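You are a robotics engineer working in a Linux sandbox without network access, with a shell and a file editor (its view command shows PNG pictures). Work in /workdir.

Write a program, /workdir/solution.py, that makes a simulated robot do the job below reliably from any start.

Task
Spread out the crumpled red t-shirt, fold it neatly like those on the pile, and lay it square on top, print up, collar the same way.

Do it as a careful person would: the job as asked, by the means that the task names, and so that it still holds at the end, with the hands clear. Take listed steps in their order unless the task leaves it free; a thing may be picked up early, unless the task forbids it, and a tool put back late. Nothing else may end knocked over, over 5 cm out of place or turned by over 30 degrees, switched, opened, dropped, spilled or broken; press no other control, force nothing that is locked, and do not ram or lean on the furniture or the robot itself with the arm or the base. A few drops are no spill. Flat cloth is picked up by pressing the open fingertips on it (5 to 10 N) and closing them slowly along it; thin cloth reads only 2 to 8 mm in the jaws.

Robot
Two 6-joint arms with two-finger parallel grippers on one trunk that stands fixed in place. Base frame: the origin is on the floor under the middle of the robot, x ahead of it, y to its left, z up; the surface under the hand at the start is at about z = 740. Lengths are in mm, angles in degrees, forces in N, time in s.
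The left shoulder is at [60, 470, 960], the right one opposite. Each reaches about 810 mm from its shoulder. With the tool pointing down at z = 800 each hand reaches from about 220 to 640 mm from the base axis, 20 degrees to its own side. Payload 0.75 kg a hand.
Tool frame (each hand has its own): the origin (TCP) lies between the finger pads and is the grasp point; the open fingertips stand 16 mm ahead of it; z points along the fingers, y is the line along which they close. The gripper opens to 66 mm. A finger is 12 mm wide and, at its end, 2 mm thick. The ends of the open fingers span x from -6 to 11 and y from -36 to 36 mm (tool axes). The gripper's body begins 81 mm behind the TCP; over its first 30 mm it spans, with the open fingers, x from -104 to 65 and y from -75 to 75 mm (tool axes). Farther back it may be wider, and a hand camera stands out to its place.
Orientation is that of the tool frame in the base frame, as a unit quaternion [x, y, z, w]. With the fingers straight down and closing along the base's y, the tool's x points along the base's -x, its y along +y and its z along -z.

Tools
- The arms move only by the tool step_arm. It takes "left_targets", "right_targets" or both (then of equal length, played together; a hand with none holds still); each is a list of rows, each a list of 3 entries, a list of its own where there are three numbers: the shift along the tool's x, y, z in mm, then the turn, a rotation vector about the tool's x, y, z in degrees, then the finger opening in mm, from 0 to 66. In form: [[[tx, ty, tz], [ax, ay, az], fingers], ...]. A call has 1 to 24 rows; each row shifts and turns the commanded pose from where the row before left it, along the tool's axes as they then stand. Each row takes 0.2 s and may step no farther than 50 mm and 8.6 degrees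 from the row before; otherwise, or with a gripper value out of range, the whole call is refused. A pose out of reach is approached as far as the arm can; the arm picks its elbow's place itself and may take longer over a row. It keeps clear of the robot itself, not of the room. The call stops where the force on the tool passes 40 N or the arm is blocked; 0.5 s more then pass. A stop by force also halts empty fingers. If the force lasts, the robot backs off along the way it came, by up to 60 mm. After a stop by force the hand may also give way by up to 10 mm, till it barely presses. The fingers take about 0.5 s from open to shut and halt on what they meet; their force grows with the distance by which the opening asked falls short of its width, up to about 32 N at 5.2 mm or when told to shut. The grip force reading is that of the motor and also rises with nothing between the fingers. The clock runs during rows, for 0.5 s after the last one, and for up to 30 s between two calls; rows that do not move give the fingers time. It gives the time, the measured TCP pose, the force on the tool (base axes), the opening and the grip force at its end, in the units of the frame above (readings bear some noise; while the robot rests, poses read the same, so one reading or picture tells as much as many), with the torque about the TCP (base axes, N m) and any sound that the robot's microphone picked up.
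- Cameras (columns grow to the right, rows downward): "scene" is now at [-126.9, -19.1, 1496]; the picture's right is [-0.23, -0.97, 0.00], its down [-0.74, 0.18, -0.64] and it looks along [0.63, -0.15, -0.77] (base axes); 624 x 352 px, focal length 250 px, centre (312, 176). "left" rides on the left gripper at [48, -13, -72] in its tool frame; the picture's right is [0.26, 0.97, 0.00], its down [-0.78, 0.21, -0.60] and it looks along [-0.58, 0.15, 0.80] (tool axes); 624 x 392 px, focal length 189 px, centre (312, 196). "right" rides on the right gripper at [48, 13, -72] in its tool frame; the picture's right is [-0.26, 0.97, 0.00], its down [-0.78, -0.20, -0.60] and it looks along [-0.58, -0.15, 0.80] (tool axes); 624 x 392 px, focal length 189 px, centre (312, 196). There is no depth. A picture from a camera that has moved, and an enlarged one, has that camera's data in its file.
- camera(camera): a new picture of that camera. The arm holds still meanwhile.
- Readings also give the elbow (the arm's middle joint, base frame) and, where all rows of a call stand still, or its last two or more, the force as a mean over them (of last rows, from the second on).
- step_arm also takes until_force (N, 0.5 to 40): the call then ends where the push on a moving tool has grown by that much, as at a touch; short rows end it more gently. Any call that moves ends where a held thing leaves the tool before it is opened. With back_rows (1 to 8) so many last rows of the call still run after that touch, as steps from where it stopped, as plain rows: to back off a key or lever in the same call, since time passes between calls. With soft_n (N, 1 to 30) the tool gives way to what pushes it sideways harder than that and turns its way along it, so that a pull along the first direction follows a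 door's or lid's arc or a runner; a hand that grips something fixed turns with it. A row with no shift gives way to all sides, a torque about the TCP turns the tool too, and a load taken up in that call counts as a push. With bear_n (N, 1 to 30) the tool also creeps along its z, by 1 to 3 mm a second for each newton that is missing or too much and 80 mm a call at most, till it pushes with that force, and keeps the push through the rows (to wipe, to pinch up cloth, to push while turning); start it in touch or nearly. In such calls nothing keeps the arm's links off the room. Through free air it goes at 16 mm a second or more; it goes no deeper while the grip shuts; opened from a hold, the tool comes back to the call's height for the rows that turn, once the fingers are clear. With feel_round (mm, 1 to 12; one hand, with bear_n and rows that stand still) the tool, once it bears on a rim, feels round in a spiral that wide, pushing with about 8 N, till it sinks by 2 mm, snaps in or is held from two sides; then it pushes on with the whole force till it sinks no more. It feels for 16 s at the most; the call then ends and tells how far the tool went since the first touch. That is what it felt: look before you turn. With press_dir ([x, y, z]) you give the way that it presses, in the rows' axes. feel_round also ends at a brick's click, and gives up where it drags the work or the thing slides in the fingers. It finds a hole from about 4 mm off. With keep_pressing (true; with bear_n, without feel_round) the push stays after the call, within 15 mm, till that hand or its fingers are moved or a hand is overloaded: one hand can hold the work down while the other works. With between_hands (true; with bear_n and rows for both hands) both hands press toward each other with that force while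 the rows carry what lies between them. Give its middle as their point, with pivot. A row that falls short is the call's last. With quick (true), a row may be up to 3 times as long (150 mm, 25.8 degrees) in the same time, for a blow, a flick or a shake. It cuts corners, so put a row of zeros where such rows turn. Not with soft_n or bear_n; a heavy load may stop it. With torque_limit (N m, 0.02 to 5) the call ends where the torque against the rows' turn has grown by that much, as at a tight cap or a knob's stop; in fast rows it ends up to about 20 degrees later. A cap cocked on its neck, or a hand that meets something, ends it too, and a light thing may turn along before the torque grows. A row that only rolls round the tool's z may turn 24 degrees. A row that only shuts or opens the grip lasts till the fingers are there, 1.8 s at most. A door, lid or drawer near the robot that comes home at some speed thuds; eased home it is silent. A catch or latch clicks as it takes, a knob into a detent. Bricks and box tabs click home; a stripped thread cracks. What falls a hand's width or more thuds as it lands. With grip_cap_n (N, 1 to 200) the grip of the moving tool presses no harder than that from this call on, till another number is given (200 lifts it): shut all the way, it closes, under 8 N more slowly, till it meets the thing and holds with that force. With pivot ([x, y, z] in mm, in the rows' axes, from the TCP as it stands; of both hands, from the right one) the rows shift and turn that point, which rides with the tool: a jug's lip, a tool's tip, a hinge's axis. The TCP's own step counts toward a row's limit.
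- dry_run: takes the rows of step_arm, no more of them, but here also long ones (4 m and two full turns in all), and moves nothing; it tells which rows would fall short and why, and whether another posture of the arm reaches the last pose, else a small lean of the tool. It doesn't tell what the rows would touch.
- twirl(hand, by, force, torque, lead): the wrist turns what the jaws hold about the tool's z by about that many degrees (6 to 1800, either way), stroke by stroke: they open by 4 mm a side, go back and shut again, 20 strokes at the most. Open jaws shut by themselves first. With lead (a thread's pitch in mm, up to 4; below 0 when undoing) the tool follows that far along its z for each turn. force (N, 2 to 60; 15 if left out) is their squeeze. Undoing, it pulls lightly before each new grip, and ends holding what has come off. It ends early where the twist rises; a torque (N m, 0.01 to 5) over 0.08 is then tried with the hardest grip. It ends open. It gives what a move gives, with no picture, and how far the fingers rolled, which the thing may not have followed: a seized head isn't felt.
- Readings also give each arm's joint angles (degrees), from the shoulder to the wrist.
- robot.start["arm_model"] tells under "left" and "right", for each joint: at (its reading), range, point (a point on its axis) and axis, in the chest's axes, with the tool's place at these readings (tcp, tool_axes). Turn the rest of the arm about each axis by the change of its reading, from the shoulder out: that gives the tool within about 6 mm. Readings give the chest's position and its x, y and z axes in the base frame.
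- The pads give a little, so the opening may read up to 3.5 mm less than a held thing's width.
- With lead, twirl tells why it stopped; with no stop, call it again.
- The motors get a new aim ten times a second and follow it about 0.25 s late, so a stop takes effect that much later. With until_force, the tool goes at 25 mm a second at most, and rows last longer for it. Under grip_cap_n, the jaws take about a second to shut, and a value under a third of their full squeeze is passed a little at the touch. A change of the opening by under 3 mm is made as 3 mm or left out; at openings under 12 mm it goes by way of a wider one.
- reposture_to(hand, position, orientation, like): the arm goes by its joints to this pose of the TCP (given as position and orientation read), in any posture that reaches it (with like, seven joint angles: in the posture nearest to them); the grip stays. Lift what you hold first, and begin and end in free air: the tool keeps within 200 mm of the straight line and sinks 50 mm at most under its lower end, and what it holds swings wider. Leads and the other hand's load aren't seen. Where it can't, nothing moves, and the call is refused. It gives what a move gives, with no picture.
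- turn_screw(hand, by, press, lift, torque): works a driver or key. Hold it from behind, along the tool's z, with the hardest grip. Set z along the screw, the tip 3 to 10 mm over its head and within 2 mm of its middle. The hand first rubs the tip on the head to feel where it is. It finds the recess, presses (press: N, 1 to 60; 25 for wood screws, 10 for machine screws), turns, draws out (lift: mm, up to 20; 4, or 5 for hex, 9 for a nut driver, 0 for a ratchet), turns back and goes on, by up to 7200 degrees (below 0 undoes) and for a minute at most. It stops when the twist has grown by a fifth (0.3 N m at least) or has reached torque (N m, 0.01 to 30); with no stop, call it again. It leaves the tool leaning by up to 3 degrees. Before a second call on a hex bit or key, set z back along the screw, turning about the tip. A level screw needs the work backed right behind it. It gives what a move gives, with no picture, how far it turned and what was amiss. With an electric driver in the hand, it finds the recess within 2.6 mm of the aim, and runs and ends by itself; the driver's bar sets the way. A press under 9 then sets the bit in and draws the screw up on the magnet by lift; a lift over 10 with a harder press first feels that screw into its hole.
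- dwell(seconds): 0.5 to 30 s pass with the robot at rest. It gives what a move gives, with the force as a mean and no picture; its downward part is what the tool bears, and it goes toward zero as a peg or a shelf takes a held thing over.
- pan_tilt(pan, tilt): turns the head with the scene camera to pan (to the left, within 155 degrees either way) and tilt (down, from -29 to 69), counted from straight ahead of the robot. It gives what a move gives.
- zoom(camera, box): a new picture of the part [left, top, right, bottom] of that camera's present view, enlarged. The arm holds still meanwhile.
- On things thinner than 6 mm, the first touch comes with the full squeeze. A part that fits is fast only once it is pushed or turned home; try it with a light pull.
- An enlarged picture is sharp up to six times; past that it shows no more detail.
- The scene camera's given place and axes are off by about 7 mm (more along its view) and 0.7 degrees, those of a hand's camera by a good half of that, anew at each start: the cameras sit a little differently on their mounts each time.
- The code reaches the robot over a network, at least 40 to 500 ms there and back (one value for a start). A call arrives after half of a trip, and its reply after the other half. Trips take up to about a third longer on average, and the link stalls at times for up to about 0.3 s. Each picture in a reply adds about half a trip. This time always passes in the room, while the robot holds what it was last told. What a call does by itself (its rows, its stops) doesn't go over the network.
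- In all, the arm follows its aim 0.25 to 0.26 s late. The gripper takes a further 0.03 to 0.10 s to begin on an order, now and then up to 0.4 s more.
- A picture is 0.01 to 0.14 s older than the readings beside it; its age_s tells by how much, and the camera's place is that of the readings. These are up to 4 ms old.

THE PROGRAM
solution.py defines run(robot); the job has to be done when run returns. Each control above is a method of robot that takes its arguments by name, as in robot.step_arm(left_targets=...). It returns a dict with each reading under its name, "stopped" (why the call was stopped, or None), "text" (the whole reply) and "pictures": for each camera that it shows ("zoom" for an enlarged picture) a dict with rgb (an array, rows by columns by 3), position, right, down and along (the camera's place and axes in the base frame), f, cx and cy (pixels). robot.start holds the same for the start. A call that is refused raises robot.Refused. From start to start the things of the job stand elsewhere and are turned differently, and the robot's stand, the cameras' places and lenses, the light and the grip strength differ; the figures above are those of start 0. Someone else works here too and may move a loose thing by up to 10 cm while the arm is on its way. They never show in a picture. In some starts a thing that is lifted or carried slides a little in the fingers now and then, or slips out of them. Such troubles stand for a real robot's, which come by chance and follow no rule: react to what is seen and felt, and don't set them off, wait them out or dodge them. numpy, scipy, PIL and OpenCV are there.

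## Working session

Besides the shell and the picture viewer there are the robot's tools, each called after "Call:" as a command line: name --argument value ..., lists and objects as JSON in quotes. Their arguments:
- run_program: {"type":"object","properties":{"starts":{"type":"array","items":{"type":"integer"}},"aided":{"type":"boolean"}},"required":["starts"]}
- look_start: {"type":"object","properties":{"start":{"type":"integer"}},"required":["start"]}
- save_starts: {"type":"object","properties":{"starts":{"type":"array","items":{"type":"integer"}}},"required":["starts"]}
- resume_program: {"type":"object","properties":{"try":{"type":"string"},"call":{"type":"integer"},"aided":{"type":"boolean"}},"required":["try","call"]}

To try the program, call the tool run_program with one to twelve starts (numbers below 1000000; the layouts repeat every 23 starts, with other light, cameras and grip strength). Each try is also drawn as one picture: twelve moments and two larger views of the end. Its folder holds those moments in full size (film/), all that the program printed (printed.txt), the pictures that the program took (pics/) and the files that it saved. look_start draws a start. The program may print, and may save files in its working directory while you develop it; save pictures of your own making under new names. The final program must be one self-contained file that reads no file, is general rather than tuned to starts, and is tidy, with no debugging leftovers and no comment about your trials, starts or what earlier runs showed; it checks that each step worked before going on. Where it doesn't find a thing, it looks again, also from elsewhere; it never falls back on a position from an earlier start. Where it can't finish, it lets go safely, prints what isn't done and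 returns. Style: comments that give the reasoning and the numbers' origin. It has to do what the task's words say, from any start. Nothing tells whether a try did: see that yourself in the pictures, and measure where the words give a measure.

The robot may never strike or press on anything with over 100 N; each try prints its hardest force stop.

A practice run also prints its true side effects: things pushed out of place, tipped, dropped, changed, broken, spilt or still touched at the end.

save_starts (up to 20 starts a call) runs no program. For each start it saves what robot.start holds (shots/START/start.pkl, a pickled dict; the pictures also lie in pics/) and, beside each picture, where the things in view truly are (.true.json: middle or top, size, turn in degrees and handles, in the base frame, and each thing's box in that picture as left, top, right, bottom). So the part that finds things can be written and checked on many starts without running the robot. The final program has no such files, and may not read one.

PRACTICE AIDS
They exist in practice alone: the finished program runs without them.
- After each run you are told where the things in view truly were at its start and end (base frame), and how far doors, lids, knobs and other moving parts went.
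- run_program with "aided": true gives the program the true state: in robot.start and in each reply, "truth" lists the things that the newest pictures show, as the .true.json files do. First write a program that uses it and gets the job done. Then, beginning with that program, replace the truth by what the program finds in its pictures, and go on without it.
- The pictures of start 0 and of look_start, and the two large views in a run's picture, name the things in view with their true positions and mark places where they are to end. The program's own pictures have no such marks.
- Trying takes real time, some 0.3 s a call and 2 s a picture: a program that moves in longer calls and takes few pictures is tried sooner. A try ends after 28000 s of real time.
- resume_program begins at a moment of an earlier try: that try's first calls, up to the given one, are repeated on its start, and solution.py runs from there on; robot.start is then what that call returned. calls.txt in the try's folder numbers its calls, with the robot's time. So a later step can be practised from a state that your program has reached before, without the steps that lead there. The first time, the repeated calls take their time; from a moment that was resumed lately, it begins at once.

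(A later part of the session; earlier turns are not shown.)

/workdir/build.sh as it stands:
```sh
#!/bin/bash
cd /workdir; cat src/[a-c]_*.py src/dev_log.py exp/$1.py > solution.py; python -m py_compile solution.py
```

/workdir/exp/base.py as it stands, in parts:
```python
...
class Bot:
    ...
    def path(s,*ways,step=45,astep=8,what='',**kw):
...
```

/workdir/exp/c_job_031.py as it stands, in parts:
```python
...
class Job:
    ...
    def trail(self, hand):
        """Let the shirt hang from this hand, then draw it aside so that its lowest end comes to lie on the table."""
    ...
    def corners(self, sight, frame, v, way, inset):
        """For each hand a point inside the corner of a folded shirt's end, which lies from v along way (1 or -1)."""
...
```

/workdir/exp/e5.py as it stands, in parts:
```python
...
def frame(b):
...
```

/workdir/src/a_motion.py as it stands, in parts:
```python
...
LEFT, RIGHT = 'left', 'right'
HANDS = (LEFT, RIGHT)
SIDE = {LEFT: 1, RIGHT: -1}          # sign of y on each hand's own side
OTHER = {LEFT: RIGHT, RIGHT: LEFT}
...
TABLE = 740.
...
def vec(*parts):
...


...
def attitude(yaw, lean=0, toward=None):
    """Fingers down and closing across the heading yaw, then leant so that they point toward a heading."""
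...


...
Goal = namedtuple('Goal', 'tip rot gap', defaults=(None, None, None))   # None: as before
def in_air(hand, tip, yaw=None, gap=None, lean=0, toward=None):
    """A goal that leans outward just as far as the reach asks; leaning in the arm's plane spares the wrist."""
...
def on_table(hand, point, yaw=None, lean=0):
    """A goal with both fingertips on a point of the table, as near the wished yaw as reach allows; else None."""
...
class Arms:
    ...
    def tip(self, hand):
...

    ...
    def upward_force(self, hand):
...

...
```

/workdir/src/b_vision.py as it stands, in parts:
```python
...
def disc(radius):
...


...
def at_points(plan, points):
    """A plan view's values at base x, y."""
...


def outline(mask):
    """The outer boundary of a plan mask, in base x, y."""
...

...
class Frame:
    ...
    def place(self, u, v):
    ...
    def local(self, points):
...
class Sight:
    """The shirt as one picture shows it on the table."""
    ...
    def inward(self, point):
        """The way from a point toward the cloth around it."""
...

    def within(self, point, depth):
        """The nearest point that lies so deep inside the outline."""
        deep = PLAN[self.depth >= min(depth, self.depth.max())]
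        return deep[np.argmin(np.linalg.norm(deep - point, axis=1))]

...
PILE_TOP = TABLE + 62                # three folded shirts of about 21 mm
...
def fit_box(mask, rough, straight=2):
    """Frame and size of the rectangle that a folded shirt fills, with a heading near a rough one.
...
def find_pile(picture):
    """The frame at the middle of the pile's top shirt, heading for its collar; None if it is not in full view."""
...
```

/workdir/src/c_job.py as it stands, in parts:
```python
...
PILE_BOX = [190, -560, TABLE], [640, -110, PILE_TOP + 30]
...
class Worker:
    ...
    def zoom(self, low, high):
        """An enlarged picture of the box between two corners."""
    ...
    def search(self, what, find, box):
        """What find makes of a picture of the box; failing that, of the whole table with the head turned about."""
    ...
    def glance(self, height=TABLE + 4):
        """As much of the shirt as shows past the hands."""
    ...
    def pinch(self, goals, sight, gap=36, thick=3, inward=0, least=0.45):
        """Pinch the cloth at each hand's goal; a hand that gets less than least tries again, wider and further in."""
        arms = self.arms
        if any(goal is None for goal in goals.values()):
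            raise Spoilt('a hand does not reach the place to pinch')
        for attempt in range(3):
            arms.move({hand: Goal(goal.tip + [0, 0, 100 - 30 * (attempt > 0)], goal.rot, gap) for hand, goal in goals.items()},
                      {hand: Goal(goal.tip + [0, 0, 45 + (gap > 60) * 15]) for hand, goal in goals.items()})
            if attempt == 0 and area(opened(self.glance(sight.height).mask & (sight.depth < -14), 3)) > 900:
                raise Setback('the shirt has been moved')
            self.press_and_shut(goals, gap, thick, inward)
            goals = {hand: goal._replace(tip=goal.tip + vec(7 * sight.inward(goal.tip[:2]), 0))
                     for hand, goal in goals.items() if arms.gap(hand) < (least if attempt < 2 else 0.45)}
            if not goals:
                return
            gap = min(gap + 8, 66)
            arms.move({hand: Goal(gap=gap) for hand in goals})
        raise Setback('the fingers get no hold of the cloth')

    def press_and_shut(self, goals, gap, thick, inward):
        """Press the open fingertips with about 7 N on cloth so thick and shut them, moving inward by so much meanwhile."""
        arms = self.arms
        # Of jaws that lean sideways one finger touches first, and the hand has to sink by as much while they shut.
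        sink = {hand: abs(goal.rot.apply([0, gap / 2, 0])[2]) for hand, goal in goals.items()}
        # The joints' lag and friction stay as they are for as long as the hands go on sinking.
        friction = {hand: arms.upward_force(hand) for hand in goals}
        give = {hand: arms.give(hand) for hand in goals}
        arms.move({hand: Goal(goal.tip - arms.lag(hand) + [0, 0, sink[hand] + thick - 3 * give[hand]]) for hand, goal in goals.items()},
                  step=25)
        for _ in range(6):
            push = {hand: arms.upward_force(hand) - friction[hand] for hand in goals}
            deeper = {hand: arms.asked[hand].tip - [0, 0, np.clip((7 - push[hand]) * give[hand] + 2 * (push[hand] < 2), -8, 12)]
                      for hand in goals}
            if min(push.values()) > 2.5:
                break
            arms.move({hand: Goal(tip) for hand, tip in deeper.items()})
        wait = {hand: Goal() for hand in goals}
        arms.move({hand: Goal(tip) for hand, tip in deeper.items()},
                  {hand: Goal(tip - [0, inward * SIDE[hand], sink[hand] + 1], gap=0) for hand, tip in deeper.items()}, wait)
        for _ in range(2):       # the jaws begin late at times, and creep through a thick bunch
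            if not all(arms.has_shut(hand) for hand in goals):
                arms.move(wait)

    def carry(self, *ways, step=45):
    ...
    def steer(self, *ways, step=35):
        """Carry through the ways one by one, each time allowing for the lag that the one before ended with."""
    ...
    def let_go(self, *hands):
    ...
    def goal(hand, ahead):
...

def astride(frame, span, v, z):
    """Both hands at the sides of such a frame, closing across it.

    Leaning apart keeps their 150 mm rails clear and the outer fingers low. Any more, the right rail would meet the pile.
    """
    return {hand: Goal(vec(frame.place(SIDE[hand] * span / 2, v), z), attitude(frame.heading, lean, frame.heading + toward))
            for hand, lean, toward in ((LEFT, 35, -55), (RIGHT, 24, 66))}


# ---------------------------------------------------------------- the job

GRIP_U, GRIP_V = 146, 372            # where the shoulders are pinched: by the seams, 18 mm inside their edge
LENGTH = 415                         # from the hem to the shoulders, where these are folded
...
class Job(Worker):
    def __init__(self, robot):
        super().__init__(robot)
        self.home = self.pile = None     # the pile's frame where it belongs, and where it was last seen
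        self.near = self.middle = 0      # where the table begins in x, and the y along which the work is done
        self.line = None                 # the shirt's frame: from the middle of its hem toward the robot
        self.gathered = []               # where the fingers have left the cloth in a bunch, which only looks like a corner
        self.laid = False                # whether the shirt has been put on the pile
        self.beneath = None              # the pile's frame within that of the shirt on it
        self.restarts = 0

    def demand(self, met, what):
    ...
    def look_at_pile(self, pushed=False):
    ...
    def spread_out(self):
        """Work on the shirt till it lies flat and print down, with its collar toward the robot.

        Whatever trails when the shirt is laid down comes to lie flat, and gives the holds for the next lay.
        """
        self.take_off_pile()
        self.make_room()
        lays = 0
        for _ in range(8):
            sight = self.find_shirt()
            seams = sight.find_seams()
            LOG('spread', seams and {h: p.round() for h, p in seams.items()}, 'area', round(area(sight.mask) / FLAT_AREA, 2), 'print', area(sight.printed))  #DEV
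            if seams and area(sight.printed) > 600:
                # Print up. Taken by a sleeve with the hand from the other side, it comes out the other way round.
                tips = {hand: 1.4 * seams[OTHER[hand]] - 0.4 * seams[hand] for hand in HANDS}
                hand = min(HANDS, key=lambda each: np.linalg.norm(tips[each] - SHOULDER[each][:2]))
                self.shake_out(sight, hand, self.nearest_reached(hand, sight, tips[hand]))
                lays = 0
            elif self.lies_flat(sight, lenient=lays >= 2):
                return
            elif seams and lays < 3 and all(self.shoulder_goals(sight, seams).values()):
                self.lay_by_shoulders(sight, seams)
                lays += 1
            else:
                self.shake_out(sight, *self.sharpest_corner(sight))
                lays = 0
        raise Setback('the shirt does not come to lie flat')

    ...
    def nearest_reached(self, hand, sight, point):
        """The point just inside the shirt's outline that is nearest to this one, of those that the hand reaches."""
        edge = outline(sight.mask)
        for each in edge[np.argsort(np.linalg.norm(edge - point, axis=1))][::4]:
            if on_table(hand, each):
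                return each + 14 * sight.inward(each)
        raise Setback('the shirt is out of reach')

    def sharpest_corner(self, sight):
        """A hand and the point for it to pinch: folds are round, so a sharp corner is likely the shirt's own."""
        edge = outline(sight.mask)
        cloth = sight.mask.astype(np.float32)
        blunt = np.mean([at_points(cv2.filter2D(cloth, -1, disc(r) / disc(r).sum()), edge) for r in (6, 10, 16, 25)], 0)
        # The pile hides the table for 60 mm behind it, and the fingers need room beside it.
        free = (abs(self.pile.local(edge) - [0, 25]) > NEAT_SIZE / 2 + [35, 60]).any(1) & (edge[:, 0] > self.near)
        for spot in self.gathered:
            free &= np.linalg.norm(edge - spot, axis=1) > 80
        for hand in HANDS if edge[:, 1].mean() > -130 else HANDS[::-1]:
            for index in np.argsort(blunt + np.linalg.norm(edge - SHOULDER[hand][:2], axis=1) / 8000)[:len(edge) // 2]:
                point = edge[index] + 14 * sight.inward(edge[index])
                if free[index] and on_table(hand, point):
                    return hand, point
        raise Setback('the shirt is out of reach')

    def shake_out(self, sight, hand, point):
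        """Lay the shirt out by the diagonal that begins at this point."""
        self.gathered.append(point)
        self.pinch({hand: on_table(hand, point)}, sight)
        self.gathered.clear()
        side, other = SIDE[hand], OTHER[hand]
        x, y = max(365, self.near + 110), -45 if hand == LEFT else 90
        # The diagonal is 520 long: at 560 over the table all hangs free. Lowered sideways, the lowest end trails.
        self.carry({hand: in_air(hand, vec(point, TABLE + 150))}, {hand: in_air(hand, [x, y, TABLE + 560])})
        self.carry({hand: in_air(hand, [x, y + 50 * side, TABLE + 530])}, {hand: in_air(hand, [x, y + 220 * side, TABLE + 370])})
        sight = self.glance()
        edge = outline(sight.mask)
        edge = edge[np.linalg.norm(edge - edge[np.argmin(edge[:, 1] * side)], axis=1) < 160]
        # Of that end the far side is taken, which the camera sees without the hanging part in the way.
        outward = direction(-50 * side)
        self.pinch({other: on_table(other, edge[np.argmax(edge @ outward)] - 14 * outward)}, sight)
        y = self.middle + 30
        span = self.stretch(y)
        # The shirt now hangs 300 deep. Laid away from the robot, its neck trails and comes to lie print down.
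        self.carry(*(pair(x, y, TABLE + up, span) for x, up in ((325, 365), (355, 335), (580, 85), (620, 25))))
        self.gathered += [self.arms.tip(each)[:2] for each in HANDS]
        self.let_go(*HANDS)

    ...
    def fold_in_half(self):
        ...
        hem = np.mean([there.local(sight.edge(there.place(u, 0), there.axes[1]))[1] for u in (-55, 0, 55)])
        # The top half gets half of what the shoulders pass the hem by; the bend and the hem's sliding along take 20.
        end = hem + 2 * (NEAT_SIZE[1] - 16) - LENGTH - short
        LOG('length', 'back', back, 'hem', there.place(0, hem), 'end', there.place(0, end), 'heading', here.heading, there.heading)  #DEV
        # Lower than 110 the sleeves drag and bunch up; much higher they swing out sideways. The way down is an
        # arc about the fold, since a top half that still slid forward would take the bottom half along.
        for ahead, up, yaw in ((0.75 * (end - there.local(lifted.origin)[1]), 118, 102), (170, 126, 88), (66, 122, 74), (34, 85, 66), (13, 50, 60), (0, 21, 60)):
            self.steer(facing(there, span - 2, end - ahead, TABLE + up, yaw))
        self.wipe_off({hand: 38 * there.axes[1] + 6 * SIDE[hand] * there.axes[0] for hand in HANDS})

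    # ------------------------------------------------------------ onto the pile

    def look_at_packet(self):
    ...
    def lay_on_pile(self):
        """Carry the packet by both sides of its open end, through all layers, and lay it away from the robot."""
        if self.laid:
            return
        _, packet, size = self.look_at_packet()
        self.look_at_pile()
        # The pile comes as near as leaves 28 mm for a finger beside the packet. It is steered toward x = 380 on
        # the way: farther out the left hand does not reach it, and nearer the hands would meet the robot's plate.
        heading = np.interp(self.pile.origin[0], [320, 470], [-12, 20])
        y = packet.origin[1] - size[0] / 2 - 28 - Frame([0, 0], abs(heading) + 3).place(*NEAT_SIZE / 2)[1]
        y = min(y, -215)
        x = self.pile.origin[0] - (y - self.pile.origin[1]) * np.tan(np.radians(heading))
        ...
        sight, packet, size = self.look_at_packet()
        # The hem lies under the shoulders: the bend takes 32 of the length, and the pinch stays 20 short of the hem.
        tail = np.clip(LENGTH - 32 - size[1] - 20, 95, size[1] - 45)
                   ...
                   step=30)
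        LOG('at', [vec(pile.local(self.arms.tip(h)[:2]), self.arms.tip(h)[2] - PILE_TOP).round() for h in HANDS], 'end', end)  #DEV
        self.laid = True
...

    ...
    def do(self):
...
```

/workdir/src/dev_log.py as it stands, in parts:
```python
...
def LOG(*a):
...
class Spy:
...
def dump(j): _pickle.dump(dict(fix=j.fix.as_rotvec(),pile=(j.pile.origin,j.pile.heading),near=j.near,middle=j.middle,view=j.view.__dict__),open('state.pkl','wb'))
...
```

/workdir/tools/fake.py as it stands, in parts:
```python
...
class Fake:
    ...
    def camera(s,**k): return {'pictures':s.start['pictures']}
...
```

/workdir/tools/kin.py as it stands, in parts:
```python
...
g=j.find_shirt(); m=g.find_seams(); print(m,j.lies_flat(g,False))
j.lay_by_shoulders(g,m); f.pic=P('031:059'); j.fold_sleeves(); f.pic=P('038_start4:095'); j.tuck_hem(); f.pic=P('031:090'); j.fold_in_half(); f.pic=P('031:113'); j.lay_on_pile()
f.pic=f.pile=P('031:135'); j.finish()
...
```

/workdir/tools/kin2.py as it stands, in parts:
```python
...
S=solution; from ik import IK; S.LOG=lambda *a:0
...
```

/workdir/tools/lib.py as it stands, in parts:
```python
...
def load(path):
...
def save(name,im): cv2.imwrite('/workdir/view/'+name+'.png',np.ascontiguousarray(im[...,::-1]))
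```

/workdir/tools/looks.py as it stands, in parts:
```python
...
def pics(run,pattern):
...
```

View /workdir/view/a.png

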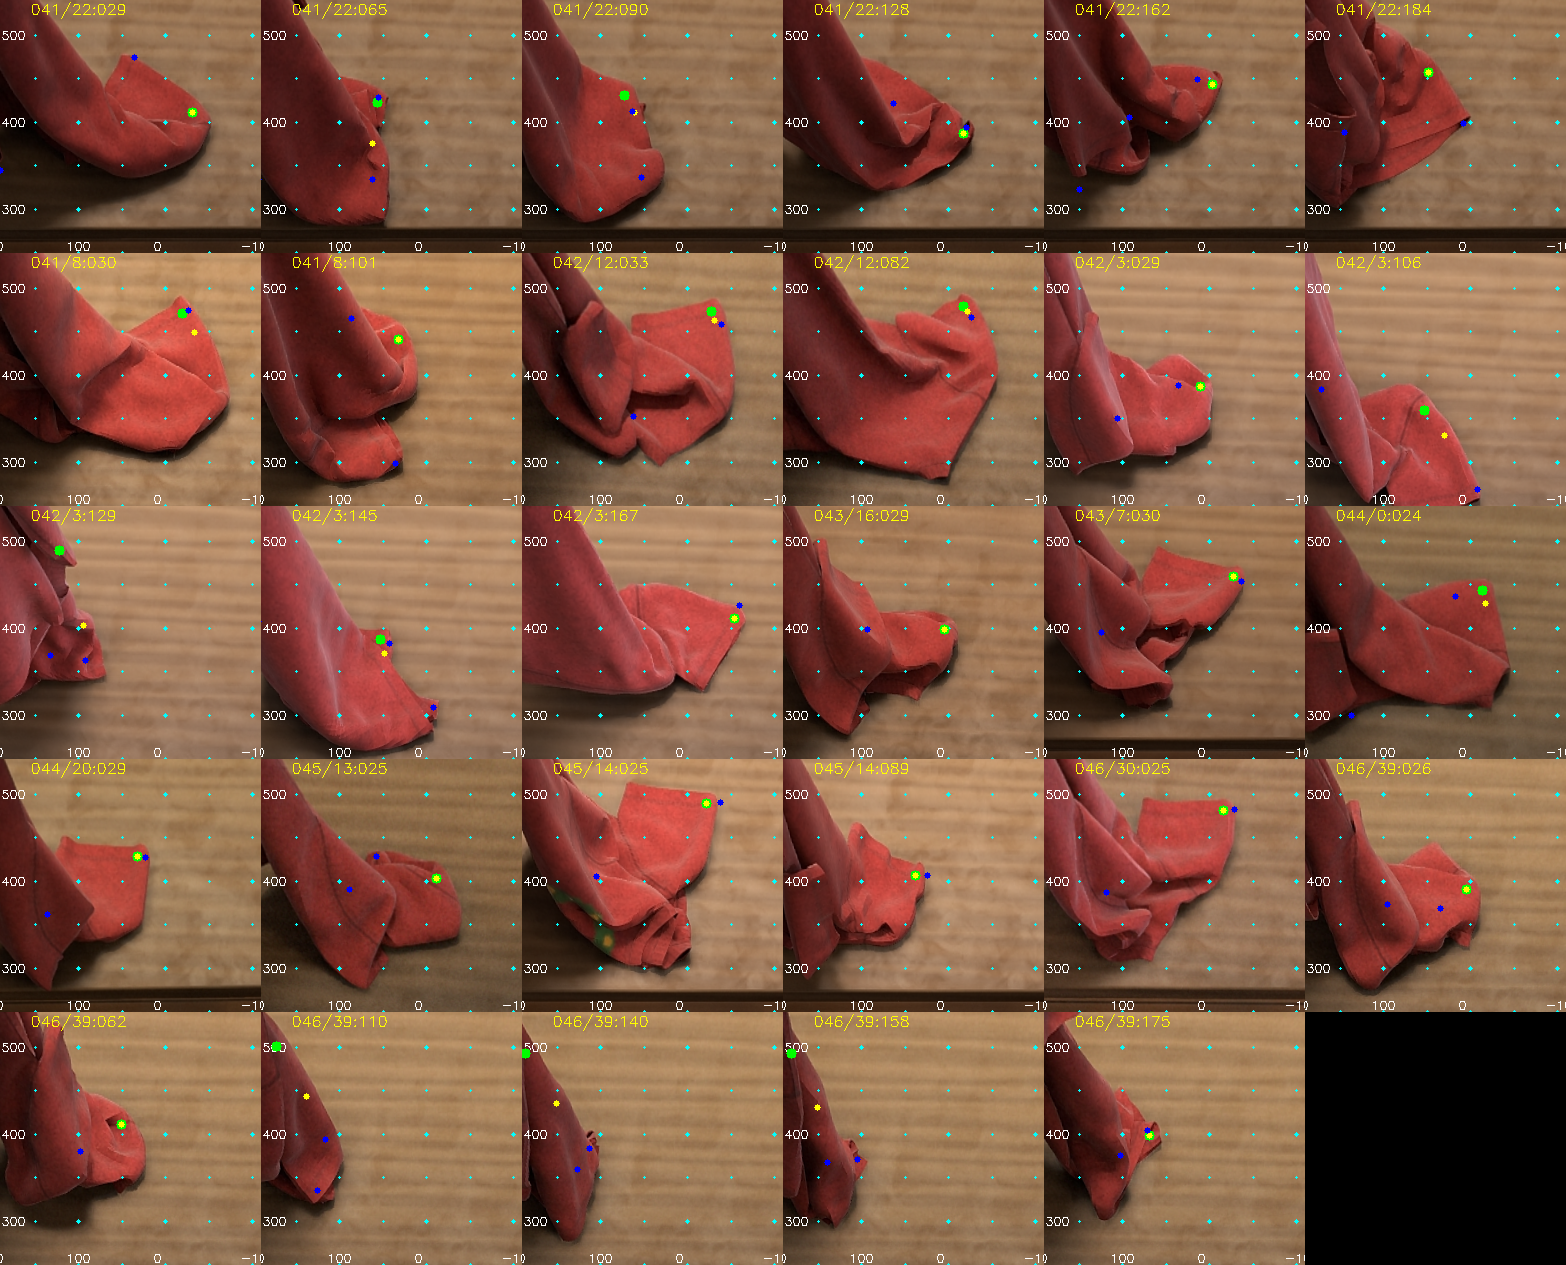

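```bash
cd /workdir && cat > /tmp/tr2.py <<'E'
import sys; sys.path.insert(0,'/workdir/tools')
from looks import *
import pickle,itertools
D=[]
for d in sorted(glob.glob('/workdir/runs/03[7-9]*')+glob.glob('/workdir/runs/04*')):
    run=os.path.basename(d)
    if not os.path.exists(d+'/log.txt'): continue
    Z=sorted(f for f in os.listdir(d+'/pics') if f.endswith('zoom.png')); k=-1; L=open(d+'/log.txt').read().split('\n'); prev=''
    for i,l in enumerate(L):
        if re.match(r'\d+ t=\S* real=\d+ zoom',l):
            k+=1
            if 'glance' in l and 'carry<' in prev and ('shake_out' in prev or 'diagonal' in prev) and 'truth' in L[i+1] and k<len(Z):
                g=S.Sight(pic(run+':'+Z[k][:3])); side=1 if '| l' in prev else -1
                hand=np.array(eval(re.search(r'\| [lr] (\[.*?\])',prev)[1]))
                T=np.array(eval(L[i+1].split('truth')[1].split('neck')[0]))
                e=S.outline(g.mask); cloth=g.mask.astype(np.float32)
                blunt=np.mean([S.at_points(cv2.filter2D(cloth,-1,S.disc(r)/S.disc(r).sum()),e) for r in (6,10,16)],0)
                inw=np.array([g.inward(p) if (p[1]-hand[1])*side<0 and p[0]<hand[0]+160 else [0,0] for p in e])
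                D.append((run+':'+Z[k][:3],side,hand,T,e,blunt,inw))
        if re.match(r'\d+ t=',l): prev=l
pickle.dump(D,open('/tmp/trail.pkl','wb')); print(len(D))
E
python /tmp/tr2.py; cat > /tmp/tr3.py <<'E'
import pickle,numpy as np,itertools
D=pickle.load(open('/tmp/trail.pkl','rb'))
def err(p,T):
    T=T[T[:,2]<770]
    return np.linalg.norm(T[:,:2]-p,axis=1).min() if len(T) else np.nan
def old(d):
    _,side,hand,T,e,b,inw=d; o=np.array([np.cos(np.radians(50)),-side*np.sin(np.radians(50))])
    f=e[np.linalg.norm(e-e[np.argmin(e[:,1]*side)],axis=1)<160]; return f[np.argmax(f@o)]
D=[d for d in D if (d[2][1]*d[1]-(d[4][:,1]*d[1]).min())>135]
E=np.array([err(old(d),d[3]) for d in D]); print(len(D),'old',np.nanmean(E).round(1),np.round(E))
R=[]
for a,m,w in itertools.product((0,.2,.4,.6,.8),(0,100,200,300,500,800),(50,70,100)):
    E=[]
    for _,side,hand,T,e,b,inw in D:
        out=-e[:,1]*side; s=out+a*e[:,0]-m*b; s[(out<out.max()-w)|(e[:,0]>hand[0]+135)]=-1e9
        E.append(err(e[s.argmax()],T))
    R.append((np.nanmean(E),a,m,w,np.round(E)))
np.set_printoptions(linewidth=200,suppress=True)
for r in sorted(R,key=lambda r:r[0])[:8]: print(round(r[0],1),*r[1:4],r[4].astype(int).tolist())
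print([d[0][:3]+d[0][9:] for d in D])
E
python /tmp/tr3.py 2>/dev/null
```

```text
47
36 old 40.5 [ 10.  18.  17.  14.  23.  91. 127. 144.  21.   9.   4.  30.  18.  21.
  95.  28.   7.  28.  74.   7.  67.  24.  22.  37. 111.  13.   7. 100.
  14.  44.  11.  82.  10.   9.  51.  70.]
28.5 0.8 800 100 [16, 29, 17, 16, 13, 87, 43, 29, 4, 9, 15, 29, 23, 23, 13, 15, 9, 28, 8, 17, 51, 31, 30, 36, 10, 9, 7, 100, 16, 43, 15, 70, 13, 11, 75, 66]
28.9 0.6 800 100 [16, 29, 17, 16, 13, 87, 43, 29, 4, 9, 15, 29, 23, 23, 13, 15, 9, 28, 8, 17, 82, 31, 30, 36, 13, 9, 7, 100, 16, 43, 15, 70, 13, 11, 55, 66]
30.6 0.4 800 100 [16, 29, 17, 16, 13, 87, 43, 29, 4, 9, 15, 29, 23, 23, 13, 15, 9, 28, 8, 17, 82, 31, 30, 36, 13, 9, 7, 100, 16, 43, 15, 130, 13, 11, 55, 66]
31.1 0.4 200 70 [16, 29, 17, 16, 13, 87, 36, 29, 4, 9, 15, 29, 23, 23, 112, 15, 9, 28, 8, 17, 67, 31, 30, 38, 10, 9, 12, 100, 14, 43, 15, 70, 10, 11, 51, 75]
31.1 0.4 200 100 [16, 29, 17, 16, 13, 87, 36, 29, 4, 9, 15, 29, 23, 23, 112, 15, 9, 28, 8, 17, 67, 31, 30, 38, 10, 9, 12, 100, 14, 43, 15, 70, 10, 11, 51, 75]
31.3 0.4 300 70 [16, 29, 17, 16, 13, 87, 36, 29, 4, 9, 15, 29, 23, 23, 112, 15, 9, 28, 8, 17, 67, 31, 30, 37, 10, 9, 12, 100, 16, 43, 15, 70, 10, 11, 55, 75]
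31.3 0.4 300 100 [16, 29, 17, 16, 13, 87, 36, 29, 4, 9, 15, 29, 23, 23, 112, 15, 9, 28, 8, 17, 67, 31, 30, 37, 10, 9, 12, 100, 16, 43, 15, 70, 10, 11, 55, 75]
31.3 0.8 800 70 [16, 29, 17, 16, 13, 87, 43, 29, 4, 9, 15, 29, 23, 23, 112, 15, 9, 28, 8, 17, 51, 31, 30, 36, 10, 9, 7, 100, 16, 43, 15, 70, 13, 11, 75, 66]
['03710:028', '03710:093', '03720:029', '03720:189', '03720:317', '03720:386', '03720:403', '03720:418', '03720:456', '03720:479', '03814:029', '03814:069', '0384:029', '0384:158', '04122:029', '04122:090', '04122:128', '04122:162', '04122:184', '0418:030', '0418:101', '04212:033', '04212:082', '0423:029', '0423:106', '0423:145', '0423:167', '04316:029', '0437:030', '0440:024', '04420:029', '04513:025', '04514:025', '04630:025', '04639:026', '04639:062']
```

```bash
cd /workdir && sed -i 's/for r in (6,10,16)\]/for r in (6,10,16,25)]/' /tmp/tr2.py && python /tmp/tr2.py && python /tmp/tr3.py 2>/dev/null | head -6 | cut -c1-170; python - <<'E'
def sub(path, old, new, n=1):
    s=open(path).read(); assert s.count(old)==n, (path, old, s.count(old)); open(path,'w').write(s.replace(old,new))
def between(path, a, b, new):
    s=open(path).read(); i=s.index(a); k=s.index(b,i); open(path,'w').write(s[:i]+new+s[k:])
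j='src/c_job.py'; v='src/b_vision.py'; d='src/dev_log.py'
sub(j,'100 - 30 * (attempt > 0)','100')
sub(j,'''            self.press_and_shut(goals, gap, thick, inward)
''','''            HOVER(self, goals)  #DEV
            self.press_and_shut(goals, gap, thick, inward)
''')
sub(j,'vec(7 * sight.inward(goal.tip[:2]), 0)','vec(9 * sight.inward(goal.tip[:2]), 0)')
sub(j,'''        # The joints' lag and friction stay as they are for as long as the hands go on sinking.
        friction = {hand: arms.upward_force(hand) for hand in goals}
''','''        # The joints' lag stays as it is while the hands go on sinking, and their friction reads as 3 to 5 N from below.
        friction = {hand: max(arms.upward_force(hand), 3) for hand in goals}
''')
sub(v,'''    def within(self, point, depth):''','''    def corners(self):
        """The outline, and how blunt it is at each point: the share of cloth in circles of 12 to 50 mm about it."""
        edge, cloth = outline(self.mask), self.mask.astype(np.float32)
        return edge, np.mean([at_points(cv2.filter2D(cloth, -1, disc(r) / disc(r).sum()), edge) for r in (6, 10, 16, 25)], 0)

    def within(self, point, depth):''')
sub(j,'''        edge = outline(sight.mask)
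        cloth = sight.mask.astype(np.float32)
        blunt = np.mean([at_points(cv2.filter2D(cloth, -1, disc(r) / disc(r).sum()), edge) for r in (6, 10, 16, 25)], 0)
''','''        edge, blunt = sight.corners()
''')
sub(j,'point = edge[index] + 14 * sight.inward(edge[index])','point = edge[index] + 16 * sight.inward(edge[index])')
between(j,'    def shake_out(self','''        y = self.middle + 30
        span = self.stretch''','''    def take_lowest_end(self, hand):
        """Hang the shirt from this hand, lower it sideways so that its lowest end trails, and pinch that with the other."""
        side, other = SIDE[hand], OTHER[hand]
        x, y = max(365, self.near + 110), -45 if hand == LEFT else 90
        top = TABLE + 560                # the diagonal is 520 long, so from here all hangs free
        for _ in range(2):
            self.carry({hand: in_air(hand, self.arms.tip(hand) + [0, 0, 150])}, {hand: in_air(hand, [x, y, top])})
            self.carry({hand: in_air(hand, [x, y + 50 * side, top - 30])}, {hand: in_air(hand, [x, y + 220 * side, top - 190])})
            sight = self.glance()
            edge, blunt = sight.corners()
            trail = np.where(edge[:, 0] < x + 135, 220 + side * (y - edge[:, 1]), 0)
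            LOG('trail', trail.max())  #DEV
            if trail.max() > 135:
                break
            top -= min(195 - trail.max(), 120)       # it hangs shorter, and has to be lowered from further down
        # Of that end a sharp corner is taken, and rather on the far side, where the hanging part is not in the way.
        corner = edge[np.argmax(np.where(trail > trail.max() - 100, trail + 0.6 * edge[:, 0] - 700 * blunt, -np.inf))]
        self.pinch({other: on_table(other, corner + 19 * sight.inward(corner))}, sight, 40)

    def shake_out(self, sight, hand, point, at_corner):
        """Lay the shirt out by a diagonal.

        Hung from a corner, its lowest end is the opposite one. Hung from any other point, the lowest end is
        some corner at least, and the hands change over once.
        """
        self.gathered.append(point)
        self.pinch({hand: on_table(hand, point)}, sight)
        self.gathered.clear()
        self.take_lowest_end(hand)
        if not at_corner:
            self.carry({hand: in_air(hand, vec(self.arms.tip(hand)[:2] + [0, 50 * SIDE[hand]], TABLE + 140))})
            self.let_go(hand)
            self.take_lowest_end(OTHER[hand])
''')
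sub(j,'''self.nearest_reached(hand, sight, tips[hand]))''','''self.nearest_reached(hand, sight, tips[hand]), at_corner=True)''')
sub(j,'''                self.shake_out(sight, *self.sharpest_corner(sight))
''','''                # The heap's sharpest corner is trusted once; after that the slower and surer way is taken.
                self.shakes += 1
                self.shake_out(sight, *self.sharpest_corner(sight), at_corner=self.shakes == 1)
''')
sub(j,'''        self.restarts = 0
''','''        self.shakes = self.restarts = 0
''')
sub(j,'''        self.laid = False                # whether''','''        self.hem_half = None             # the outline of the packet's lower half, in the packet's frame
        self.laid = False                # whether''')
sub(j,'''6 * SIDE[hand] * there.axes[0] for hand in HANDS})
''','''6 * SIDE[hand] * there.axes[0] for hand in HANDS})
        self.hem_half = self.look_at_packet()[1].local(outline(sight.mask))
''')
between(j,'def astride(','''

# ---------------------------------------------------------------- the job''','''def astride(frame, us, v, z, slack=0):
    """Both hands at their u and this v of such a frame, but nearer each other by slack, closing across it.

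    Leaning apart keeps their 150 mm rails clear and the outer fingers low. Any more, the right rail would meet the pile.
    """
    return {hand: Goal(vec(frame.place(us[hand] - SIDE[hand] * slack / 2, v), z), attitude(frame.heading, lean, frame.heading + toward))
            for hand, lean, toward in ((LEFT, 35, -55), (RIGHT, 24, 66))}
''')
between(j,'''        # The hem lies under the shoulders: the bend''','''        LOG('at', [''','''        # The hem lies hidden under the shoulders. The pinches stay 32 short of it and 27 inside the narrower half,
        # so that the outer fingers come down just beside that half's edges.
        u, v = self.hem_half.T
        grip = np.clip(min(v[abs(u - each) < 10].max(initial=0) for each in (-45, 45)) - 32, 0, size[1] / 2 - 45)
        us = {hand: SIDE[hand] * max((SIDE[hand] * u)[(abs(v - grip) < 6) & (SIDE[hand] * u > 0)].min(initial=size[0] / 2) - 27, 35)
              for hand in HANDS}
        tail = size[1] / 2 + grip
        LOG('tail', tail, 'grip', packet.place(0, grip), us)  #DEV
        # The top half alone, bunched in the jaws, reads up to 4.5 mm.
        self.pinch(astride(packet, us, grip, TABLE), sight, 66, thick=14, inward=6, least=4.8)
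        us = {hand: packet.local(self.arms.tip(hand)[:2])[0] for hand in HANDS}
        clear = PILE_TOP + tail + 40
        self.carry(*(astride(packet, us, grip - back, z, 8) for back, z in ((10, TABLE + 70), (60, TABLE + 150), (90, clear))), step=30)
        pile = self.pile = find_pile(self.zoom(*PILE_BOX)) or self.pile
        LOG('pile at', self.pile.origin.round(), round(self.pile.heading))  #DEV
        end = grip - 3                   # the tail does not lie out fully, so the packet ends up this much farther
        self.steer(*(astride(pile, us, end - back * tail, z, 6 * back) for back, z in
                     ((0.97, clear), (0.92, PILE_TOP + tail), (0.45, PILE_TOP + 0.7 * tail), (0.06, PILE_TOP + 50), (0, PILE_TOP + 18))),
                   step=30)
''')
sub(j,'''        _, packet, size = self.look_at_packet()
        self.look_at_pile()''','''        _, packet, size = self.look_at_packet()
        self.look_at_pile()''')
open(d,'a').write('''def HOVER(j,goals):
    for h,g in goals.items():
        j.robot.camera(camera=h); LOG('hover',h,g.tip.round(1).tolist(),j.arms.tip(h).round(1).tolist())
''')
E
./build.sh full; cd /tmp; sed -i 's/j.lay_by_shoulders(g,m);/j.shake_out(g,"left",np.array([400.,100]),False); j.lay_by_shoulders(g,m);/; s/j.fold_in_half(); f.pic=P(.031:113.);/j.look_at_packet=lambda o=j.look_at_packet:(setattr(f,"pic",P("031:113")),o())[1]; j.fold_in_half();/' /workdir/tools/kin.py; python /workdir/tools/kin.py 2>&1 | grep -v "^[0-9]* t=\|widths\|^hem\|^strip\|^hover" | head -40
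```

```text
47
36 old 40.5 [ 10.  18.  17.  14.  23.  91. 127. 144.  21.   9.   4.  30.  18.  21.
  95.  28.   7.  28.  74.   7.  67.  24.  22.  37. 111.  13.   7. 100.
  14.  44.  11.  82.  10.   9.  51.  70.]
29.3 0.6 800 100 [16, 29, 17, 16, 13, 87, 43, 29, 4, 9, 15, 29, 23, 23, 13, 28, 9, 28, 8, 17, 67, 31, 30, 36, 10, 9, 7, 100, 16, 43, 15, 70, 13, 11, 75, 66]
29.5 0.8 800 100 [16, 29, 17, 16, 13, 87, 43, 29, 4, 9, 15, 29, 23, 23, 13, 32, 9, 28, 8, 17, 67, 31, 30, 36, 10, 9, 7, 100, 16, 43, 15, 70, 13, 11, 75, 66]
31.1 0.4 300 70 [16, 29, 17, 16, 13, 87, 36, 29, 4, 9, 15, 29, 23, 23, 112, 15, 9, 28, 8, 17, 67, 31, 30, 37, 10, 9, 12, 100, 14, 43, 15, 70, 10, 11, 51, 75]
{'left': array([374.57199759,  37.76847323]), 'right': array([ 542.61444958, -196.80683084])} False
The shirt lies folded on the pile.
pile at [ 349. -222.] 12
chain left 59 198 383
chain right 76 197 236
trail 329.0
trail 312.0
span 477.884783743575 sag 286.0 slack 456.4335883598832
span 490 sag 286.0 slack 445.14829931972787
line [650.  46.] -177.3 shown [421. 315. 312. 245.] amiss [26.5  2.7 -1.6 -8. ]
fold at -226.50000000000003 186.49999999999994 209.0 shift [64.  0.] more 64.0
fold at -186.49999999999994 226.50000000000003 226.50000000000003 shift [-64.  -0.] more 64.0
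demand the sides are not folded in neatly True
length back 43.828481368212124 hem [653.2582967   51.39926761] end [664.22749551  52.22187166] heading 4.288707355261579 4.288707355261579
packet [572.  41.] 6.3 [180. 218.] out 3.943382593947561 print 3688.0
demand the packet is not neat True
packet [572.  41.] 6.3 [180. 218.] out 3.943382593947561 print 3688.0
demand the packet is not neat True
pile at [ 349. -222.] 12
packet [572.  41.] 6.3 [180. 218.] out 3.943382593947561 print 3688.0
demand the packet is not neat True
tail 156.65388420045275 grip [618.89082999  46.60415455] {'left': np.float64(56.867903636901175), 'right': np.float64(-51.909886234342636)}
pile at [ 349. -222.] 12
at [array([51., 44., 18.]), array([-52.,  44.,  18.])] end 44.449751301121466
on pile [ 4. 15.] 4.5 [193. 208.] out 4.75538724655928
```

```bash
cd /workdir && python - <<'E'
import sys; sys.path.insert(0,'tools')
from looks import *
SIDE=S.SIDE
for run in '046_start30 044_start0 044_start20 045_start13 045_start14 043_start7 042_start12'.split():
    a=pics(run,'^length')[0][0]; b=pics(run,'^packet')[0][0]
    g=S.Sight(pic(run+':'+a),746); packet,size=S.fit_box(S.Sight(pic(run+':'+b),753).mask,0,3)
    u,v=packet.local(S.outline(g.mask)).T
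    grip = np.clip(min(v[abs(u - each) < 10].max(initial=0) for each in (-45, 45)) - 32, 0, size[1] / 2 - 45)
    us = {hand: SIDE[hand] * max((SIDE[hand] * u)[(abs(v - grip) < 6) & (SIDE[hand] * u > 0)].min(initial=size[0] / 2) - 27, 35) for hand in S.HANDS}
    print(run,size.round(),round(grip),round(grip+size[1]/2),{h:(round(x),packet.place(x,grip).round()) for h,x in us.items()})
E
cat tools/kin2.py | head -50
```

```text
046_start30 [182. 212.] 53 159 {'left': (64, array([537., 120.])), 'right': (-37, array([534.,  19.]))}
044_start0 [183. 219.] 42 151 {'left': (57, array([532.,  79.])), 'right': (-55, array([539., -33.]))}
044_start20 [175. 207.] 46 149 {'left': (53, array([527.,  53.])), 'right': (-45, array([533., -45.]))}
045_start13 [184. 218.] 23 132 {'left': (65, array([526., 103.])), 'right': (-59, array([557., -16.]))}
045_start14 [177. 207.] 43 147 {'left': (54, array([525., 103.])), 'right': (-62, array([516., -12.]))}
043_start7 [194. 216.] 25 133 {'left': (68, array([519.,  31.])), 'right': (-49, array([530., -86.]))}
042_start12 [193. 245.] 0 122 {'left': (68, array([541.,  63.])), 'right': (-64, array([569., -66.]))}
# T phase for several piles: wrist joints along the way
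import sys; sys.argv=['x','0']; sys.path.insert(0,'/workdir/tools')
exec(open('/workdir/tools/fake.py').read().replace("solution.run(Fake(int(sys.argv[1])))",""))
S=solution; from ik import IK; S.LOG=lambda *a:0
class F(Fake):
    def __init__(s): Fake.__init__(s,0); s.ik={h:IK(s.start['arm_model'][h]) for h in S.HANDS}; s.log=[]
    def step_arm(s,**k):
        who=sys._getframe(3).f_code.co_name; Q={h:[] for h in S.HANDS}; c=s.r['clock']
        for i in range(max(len(v) for v in k.values())):
            r=Fake.step_arm(s,**{n:v[i:i+1] for n,v in k.items()})
            for h in S.HANDS: Q[h].append(s.ik[h].go(np.array(r[h+'_position']),Rot.from_quat(r[h+'_orientation'])))
        for h in S.HANDS: r[h+'_contact_force']=[0,0,10 if r[h+'_position'][2]<775 else 0]; r[h+'_grip_force']=30*(r[h+'_finger_gap']<3)
        s.log.append(who.ljust(15)+' | '.join('%s tip %s lean %2d roll %4d..%4d pitch %3d..%3d last %4d..%4d'%(h[0],(np.array(r[h+'_position'])+Rot.from_quat(r[h+'_orientation']).apply(S.TIP)).round().astype(int),S.lean_of(Rot.from_quat(r[h+'_orientation'])),*[f(np.array(Q[h])[:,j]) for j in(4,5,6) for f in(min,max)]) for h in S.HANDS))
        return r
for px,py,pk in ((470,-340,(485,0,3)),(320,-360,(520,20,-5)),(420,-380,(500,30,8))):
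    f=F(); j=S.Job(f); j.near=236; j.middle=20; j.restarts=2; j.step_aside(); print(f.ik['left'].q.round(),f.ik['right'].q.round()); f.log=[]
    j.pile=j.home=S.Frame([px-7,py],0); sight=type('G',(),dict(mask=np.zeros((300,540),bool),depth=np.zeros((300,540)),height=750))()
    j.look_at_packet=lambda:(sight,S.Frame(pk[:2],pk[2]),np.array([184.,210])); j.look_at_pile=lambda **k:j.pile; j.glance=lambda *a:sight; j.zoom=lambda *a:None; S.find_pile=lambda p:None
    def mp(goal,slack): j.pile=goal; print('pile',goal.origin.round(),goal.heading)
    j.move_pile=mp; j.lay_on_pile(); print('\n'.join(f.log))
```

```bash
cd /workdir && sed -i 's/- 27, 35)$/- 27, 40)/' src/c_job.py && grep -c "27, 40)" src/c_job.py && cat > exp/full.py <<'E'
def run(robot):
    robot=Spy(robot); j=Job(robot); j.restarts=2
    if [t for t in robot.start['truth'] if 'green' in t['name']][0]['centre'][0]>400 and THOROUGH: j.shakes=1
    try: j.do()
    except SystemError as e: print(e)
THOROUGH=True
E
python - <<'E'
import pickle,json,glob
print([ (t['name'],t['centre']) for t in json.load(open(glob.glob('/workdir/shots/8/pics/*scene*.true.json')[0]))] if glob.glob('/workdir/shots/8/pics/*scene*.true.json') else glob.glob('/workdir/shots/8/*/*'))
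E
./build.sh full
```

```text
1
Traceback (most recent call last):
  File "<stdin>", line 2, in <module>
TypeError: string indices must be integers, not 'str'
```

```bash
cd /workdir && cat > exp/full.py <<'E'
class Dev(Job):
    def prepare(s):
        Job.prepare(s)
        if THOROUGH and s.home.origin[0]>380: s.shakes=1
def run(robot):
    robot=Spy(robot); j=Dev(robot); j.restarts=2
    try: j.do()
    except SystemError as e: print(e)
THOROUGH=True
E
./build.sh full
```

```text
(no output)
```

Call:
run_program --starts '[39,31]' --aided true

```text
start 39: the program ran to its end; ended at 267 s after 173 calls; force stops 1, the hardest at 40 N; side effects: none; picture: runs/047_start39/film.png
truly, at the start (base frame, mm): small red t-shirt middle [308.0, 46.0, 753.0], its own corners (two of the hem, then the upper outer ends) [[389.0, 161.0, 757.0], [233.0, 62.0, 741.0], [486.0, 23.0, 744.0], [324.0, 0.0, 755.0]], the middle of its top edge [326.0, 11.0, 750.0], 35% lying open; folded green t-shirt middle [320.0, -331.0, 792.0], turned -90.0 degrees; folded cream t-shirt middle [328.0, -325.0, 771.0], turned -89.0 degrees; folded green t-shirt middle [320.0, -333.0, 750.0], turned -91.0 degrees; low laundry basket middle [590.0, 520.0, 777.0], turned -87.0 degrees
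truly, at the end (base frame, mm): small red t-shirt middle [289.0, -369.0, 820.0], its own corners (two of the hem, then the upper outer ends) [[305.0, -299.0, 804.0], [387.0, -399.0, 814.0], [314.0, -357.0, 804.0], [212.0, -306.0, 803.0]], the middle of its top edge [410.0, -340.0, 804.0], 29% lying open; folded green t-shirt middle [327.0, -347.0, 792.0], turned -86.0 degrees; folded cream t-shirt middle [334.0, -339.0, 771.0], turned -85.0 degrees; folded green t-shirt middle [330.0, -341.0, 750.0], turned -87.0 degrees; low laundry basket middle [590.0, 520.0, 777.0], turned -87.0 degrees
The shirt lies folded on the pile.

start 31: the program ran to its end; ended at 263 s after 157 calls; force stops 0; side effects: none; picture: runs/047_start31/film.png
truly, at the start (base frame, mm): small red t-shirt middle [452.0, 40.0, 753.0], its own corners (two of the hem, then the upper outer ends) [[478.0, 178.0, 757.0], [377.0, 23.0, 741.0], [623.0, 93.0, 744.0], [486.0, 5.0, 756.0]], the middle of its top edge [483.0, 16.0, 750.0], 34% lying open; folded green t-shirt middle [420.0, -331.0, 792.0], turned -90.0 degrees; folded cream t-shirt middle [428.0, -325.0, 771.0], turned -89.0 degrees; folded green t-shirt middle [420.0, -333.0, 750.0], turned -91.0 degrees
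truly, at the end (base frame, mm): small red t-shirt middle [395.0, -341.0, 819.0], its own corners (two of the hem, then the upper outer ends) [[466.0, -323.0, 810.0], [439.0, -358.0, 815.0], [392.0, -348.0, 832.0], [444.0, -332.0, 816.0]], the middle of its top edge [517.0, -337.0, 804.0], 29% lying open; folded green t-shirt middle [411.0, -333.0, 792.0], turned -94.0 degrees; folded cream t-shirt middle [416.0, -330.0, 771.0], turned -93.0 degrees; folded green t-shirt middle [414.0, -335.0, 750.0], turned -93.0 degrees
The shirt lies folded on the pile.
```

```bash
cd /workdir; for r in 047_start39 047_start31; do echo == $r; grep -v "truth\|^[0-9]* t=\|widths\|green\|^hover\|^chain\|^demand.*True" runs/$r/log.txt | cut -c1-200; done; cat > tools/end.py <<'E'
# usage: end.py RUN...  last packet on the table, and on the pile
import sys; sys.path.insert(0,'/workdir/tools')
from lib import *
ims=[]
for r in sys.argv[1:]:
    d=glob.glob('/workdir/runs/'+r+'*')[0]
    f=cv2.imread(d+'/film.png')[600:,:,::-1]; z=cv2.imread(sorted(glob.glob(d+'/pics/*zoom.png'))[-1])[...,::-1]
    z=cv2.resize(z,(int(z.shape[1]*400/z.shape[0]),400)); im=np.hstack([z[:,:620],f[:,640:]]).copy(); cv2.putText(im,r,(4,20),0,0.7,(255,255,0),2); ims.append(im)
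save('a',np.vstack(ims))
E
python tools/end.py 047_start39 047_start31
```

```text
== 047_start39
calibrated 4 [-0.19 -0.32 -0.16]
pile at [ 321. -339.] 2
pile [ 321.09086699 -339.34519371] 2.2188751697540283 near 226.0
pile at [ 321. -339.] 2
spread None area 0.33 print 0.0
trail 193.0
span 406.99501899682883 sag 66.68205952665585 slack 29.13383443808105
span 433.21546999110177 sag 45.24901197062127 slack 12.603262355701698
spread {'left': array([368.,  27.]), 'right': array([ 552., -162.])} area 0.66 print 0.0
spread {'left': array([288., 149.]), 'right': array([ 305., -131.])} area 0.98 print 0.0
line [680.  46.] -174.8 shown [435. 306. 302. 232.] amiss [-10.    5.2  -2.2  -0.5]
line [680.  46.] -174.8 shown [435. 306. 302. 232.] amiss [-9.9  5.2 -2.1 -0.6]
fold at -201.49999999999997 76.67654972939559 72.00000000000004 shift [-8.  0.] more -8.0
fold at -77.04413743234895 112.91584051843323 115.99999999999996 shift [-38.   5.] more 38.38728348681773
strip [677.  37.] -176.8 length 434.0 top 99.0 all 143.0
hem left 143.28177293162614 64.8294449428332
strip [679.  33.] -177.4 length 437.0 top 97.0 all 125.0
hem right 125.00207001729497 2.652280453925195
strip [674.  29.] -177.4 length 424.0 top 98.0 all 101.0
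hem left 92.23855349027491 19.93313515258606
hem right 87.01290458573482 84.189767320982
strip [675.  28.] -177.4 length 427.0 top 97.0 all 100.0
length back 70.14826056374409 hem [571.2831669   -2.14502598] end [582.27168054  -1.6424645 ] heading 2.6186071630766037 2.6186071630766037
packet [503. -11.] 7.1 [193. 218.] out 11.165762235885367 print 3644.0
packet [503. -11.] 7.1 [193. 218.] out 11.537533444562996 print 3628.0
pile at [ 321. -339.] 2
    !! stopped in row 10 (right hand): the force on the tool passed its limit at 40 N (the readings are from after the stop); the commanded pose is now the measured one ['stopped in row 10 (right hand
pile at [ 313. -259.] 2
packet [503. -12.] 7.1 [193. 218.] out 11.408198575955907 print 3628.0
tail 141.89890288313575 grip [535.94259818  -7.50898643] {'left': np.float64(69.25635763406504), 'right': np.float64(-63.66806538374114)}
pile at [ 313. -260.] 2
at [array([57., 31., 23.]), array([-52.,  34.,  21.])] end 29.86893093613797
on pile [-15. -17.] 9.5 [206. 207.] out 7.859541196023073
on pile [-14. -16.] 7.0 [207. 206.] out 8.214202589139632
pile at [ 335. -356.] 2
== 047_start31
calibrated 4 [ 0.13 -0.95  0.11]
pile at [ 421. -331.] 2
pile [ 421.01574279 -331.10864635] 1.88594388961792 near 236.0
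pile at [ 421. -331.] 2
spread None area 0.36 print 0.0
trail 245.0
trail 192.0
span 424.48770110728117 sag 85.70961563602214 slack 46.14904471633085
span 466.02184135197894 sag 37.896222257552836 slack 8.217775986507387
spread {'left': array([353.,  62.]), 'right': array([ 538., -145.])} area 0.7 print 0.0
spread {'left': array([297., 192.]), 'right': array([279., -86.])} area 1.0 print 0.0
line [671.  48.] 179.1 shown [434. 323. 317. 229.] amiss [13.4 -0.9  2.9 -4.8]
line [671.  48.] 179.1 shown [434. 323. 317. 229.] amiss [13.4 -0.9  2.8 -4.8]
fold at -222.99999999999986 97.83571559254521 102.00000000000009 shift [35.  7.] more 35.00285871105432
fold at -81.00000000000016 100.91772281299876 96.99999999999993 shift [-17.  -6.] more 16.70126737559877
strip [658.  40.] 179.1 length 428.0 top 97.0 all 153.0
hem left 122.22412448314445 -13.594162753111226
strip [660.  44.] 179.1 length 424.0 top 93.0 all 161.0
hem right 160.64220211903933 53.84092836342522
strip [664.  43.] 179.1 length 428.0 top 93.0 all 97.0
hem left 85.30799084198483 77.8929742586352
hem right 96.83174713151925 84.90124444058992
strip [665.  44.] 179.1 length 428.0 top 93.0 all 97.0
length back 59.505438801429136 hem [572.83515546  54.68485393] end [583.83367054  54.50411668] heading -0.9414497647589997 -0.9414497647589997
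packet [504.  64.] 6.1 [205. 225.] out 4.877999757773338 print 3084.0
packet [503.  64.] 5.1 [205. 224.] out 5.88587970136102 print 3068.0
pile at [ 421. -331.] 2
pile at [ 394. -219.] 12
packet [503.  64.] 5.1 [204. 224.] out 5.807296552750259 print 3088.0
tail 144.96960357414923 grip [536.32266054  66.90059774] {'left': np.float64(51.308884374580714), 'right': np.float64(-71.60788270795379)}
pile at [ 394. -219.] 13
at [array([35., 30., 27.]), array([-57.,  32.,  19.])] end 30.048340718150854
on pile [0. 2.] 10.0 [202. 218.] out 5.405030853034674
on pile [0. 2.] 10.0 [201. 218.] out 5.886867598164244
pile at [ 411. -339.] -3
```

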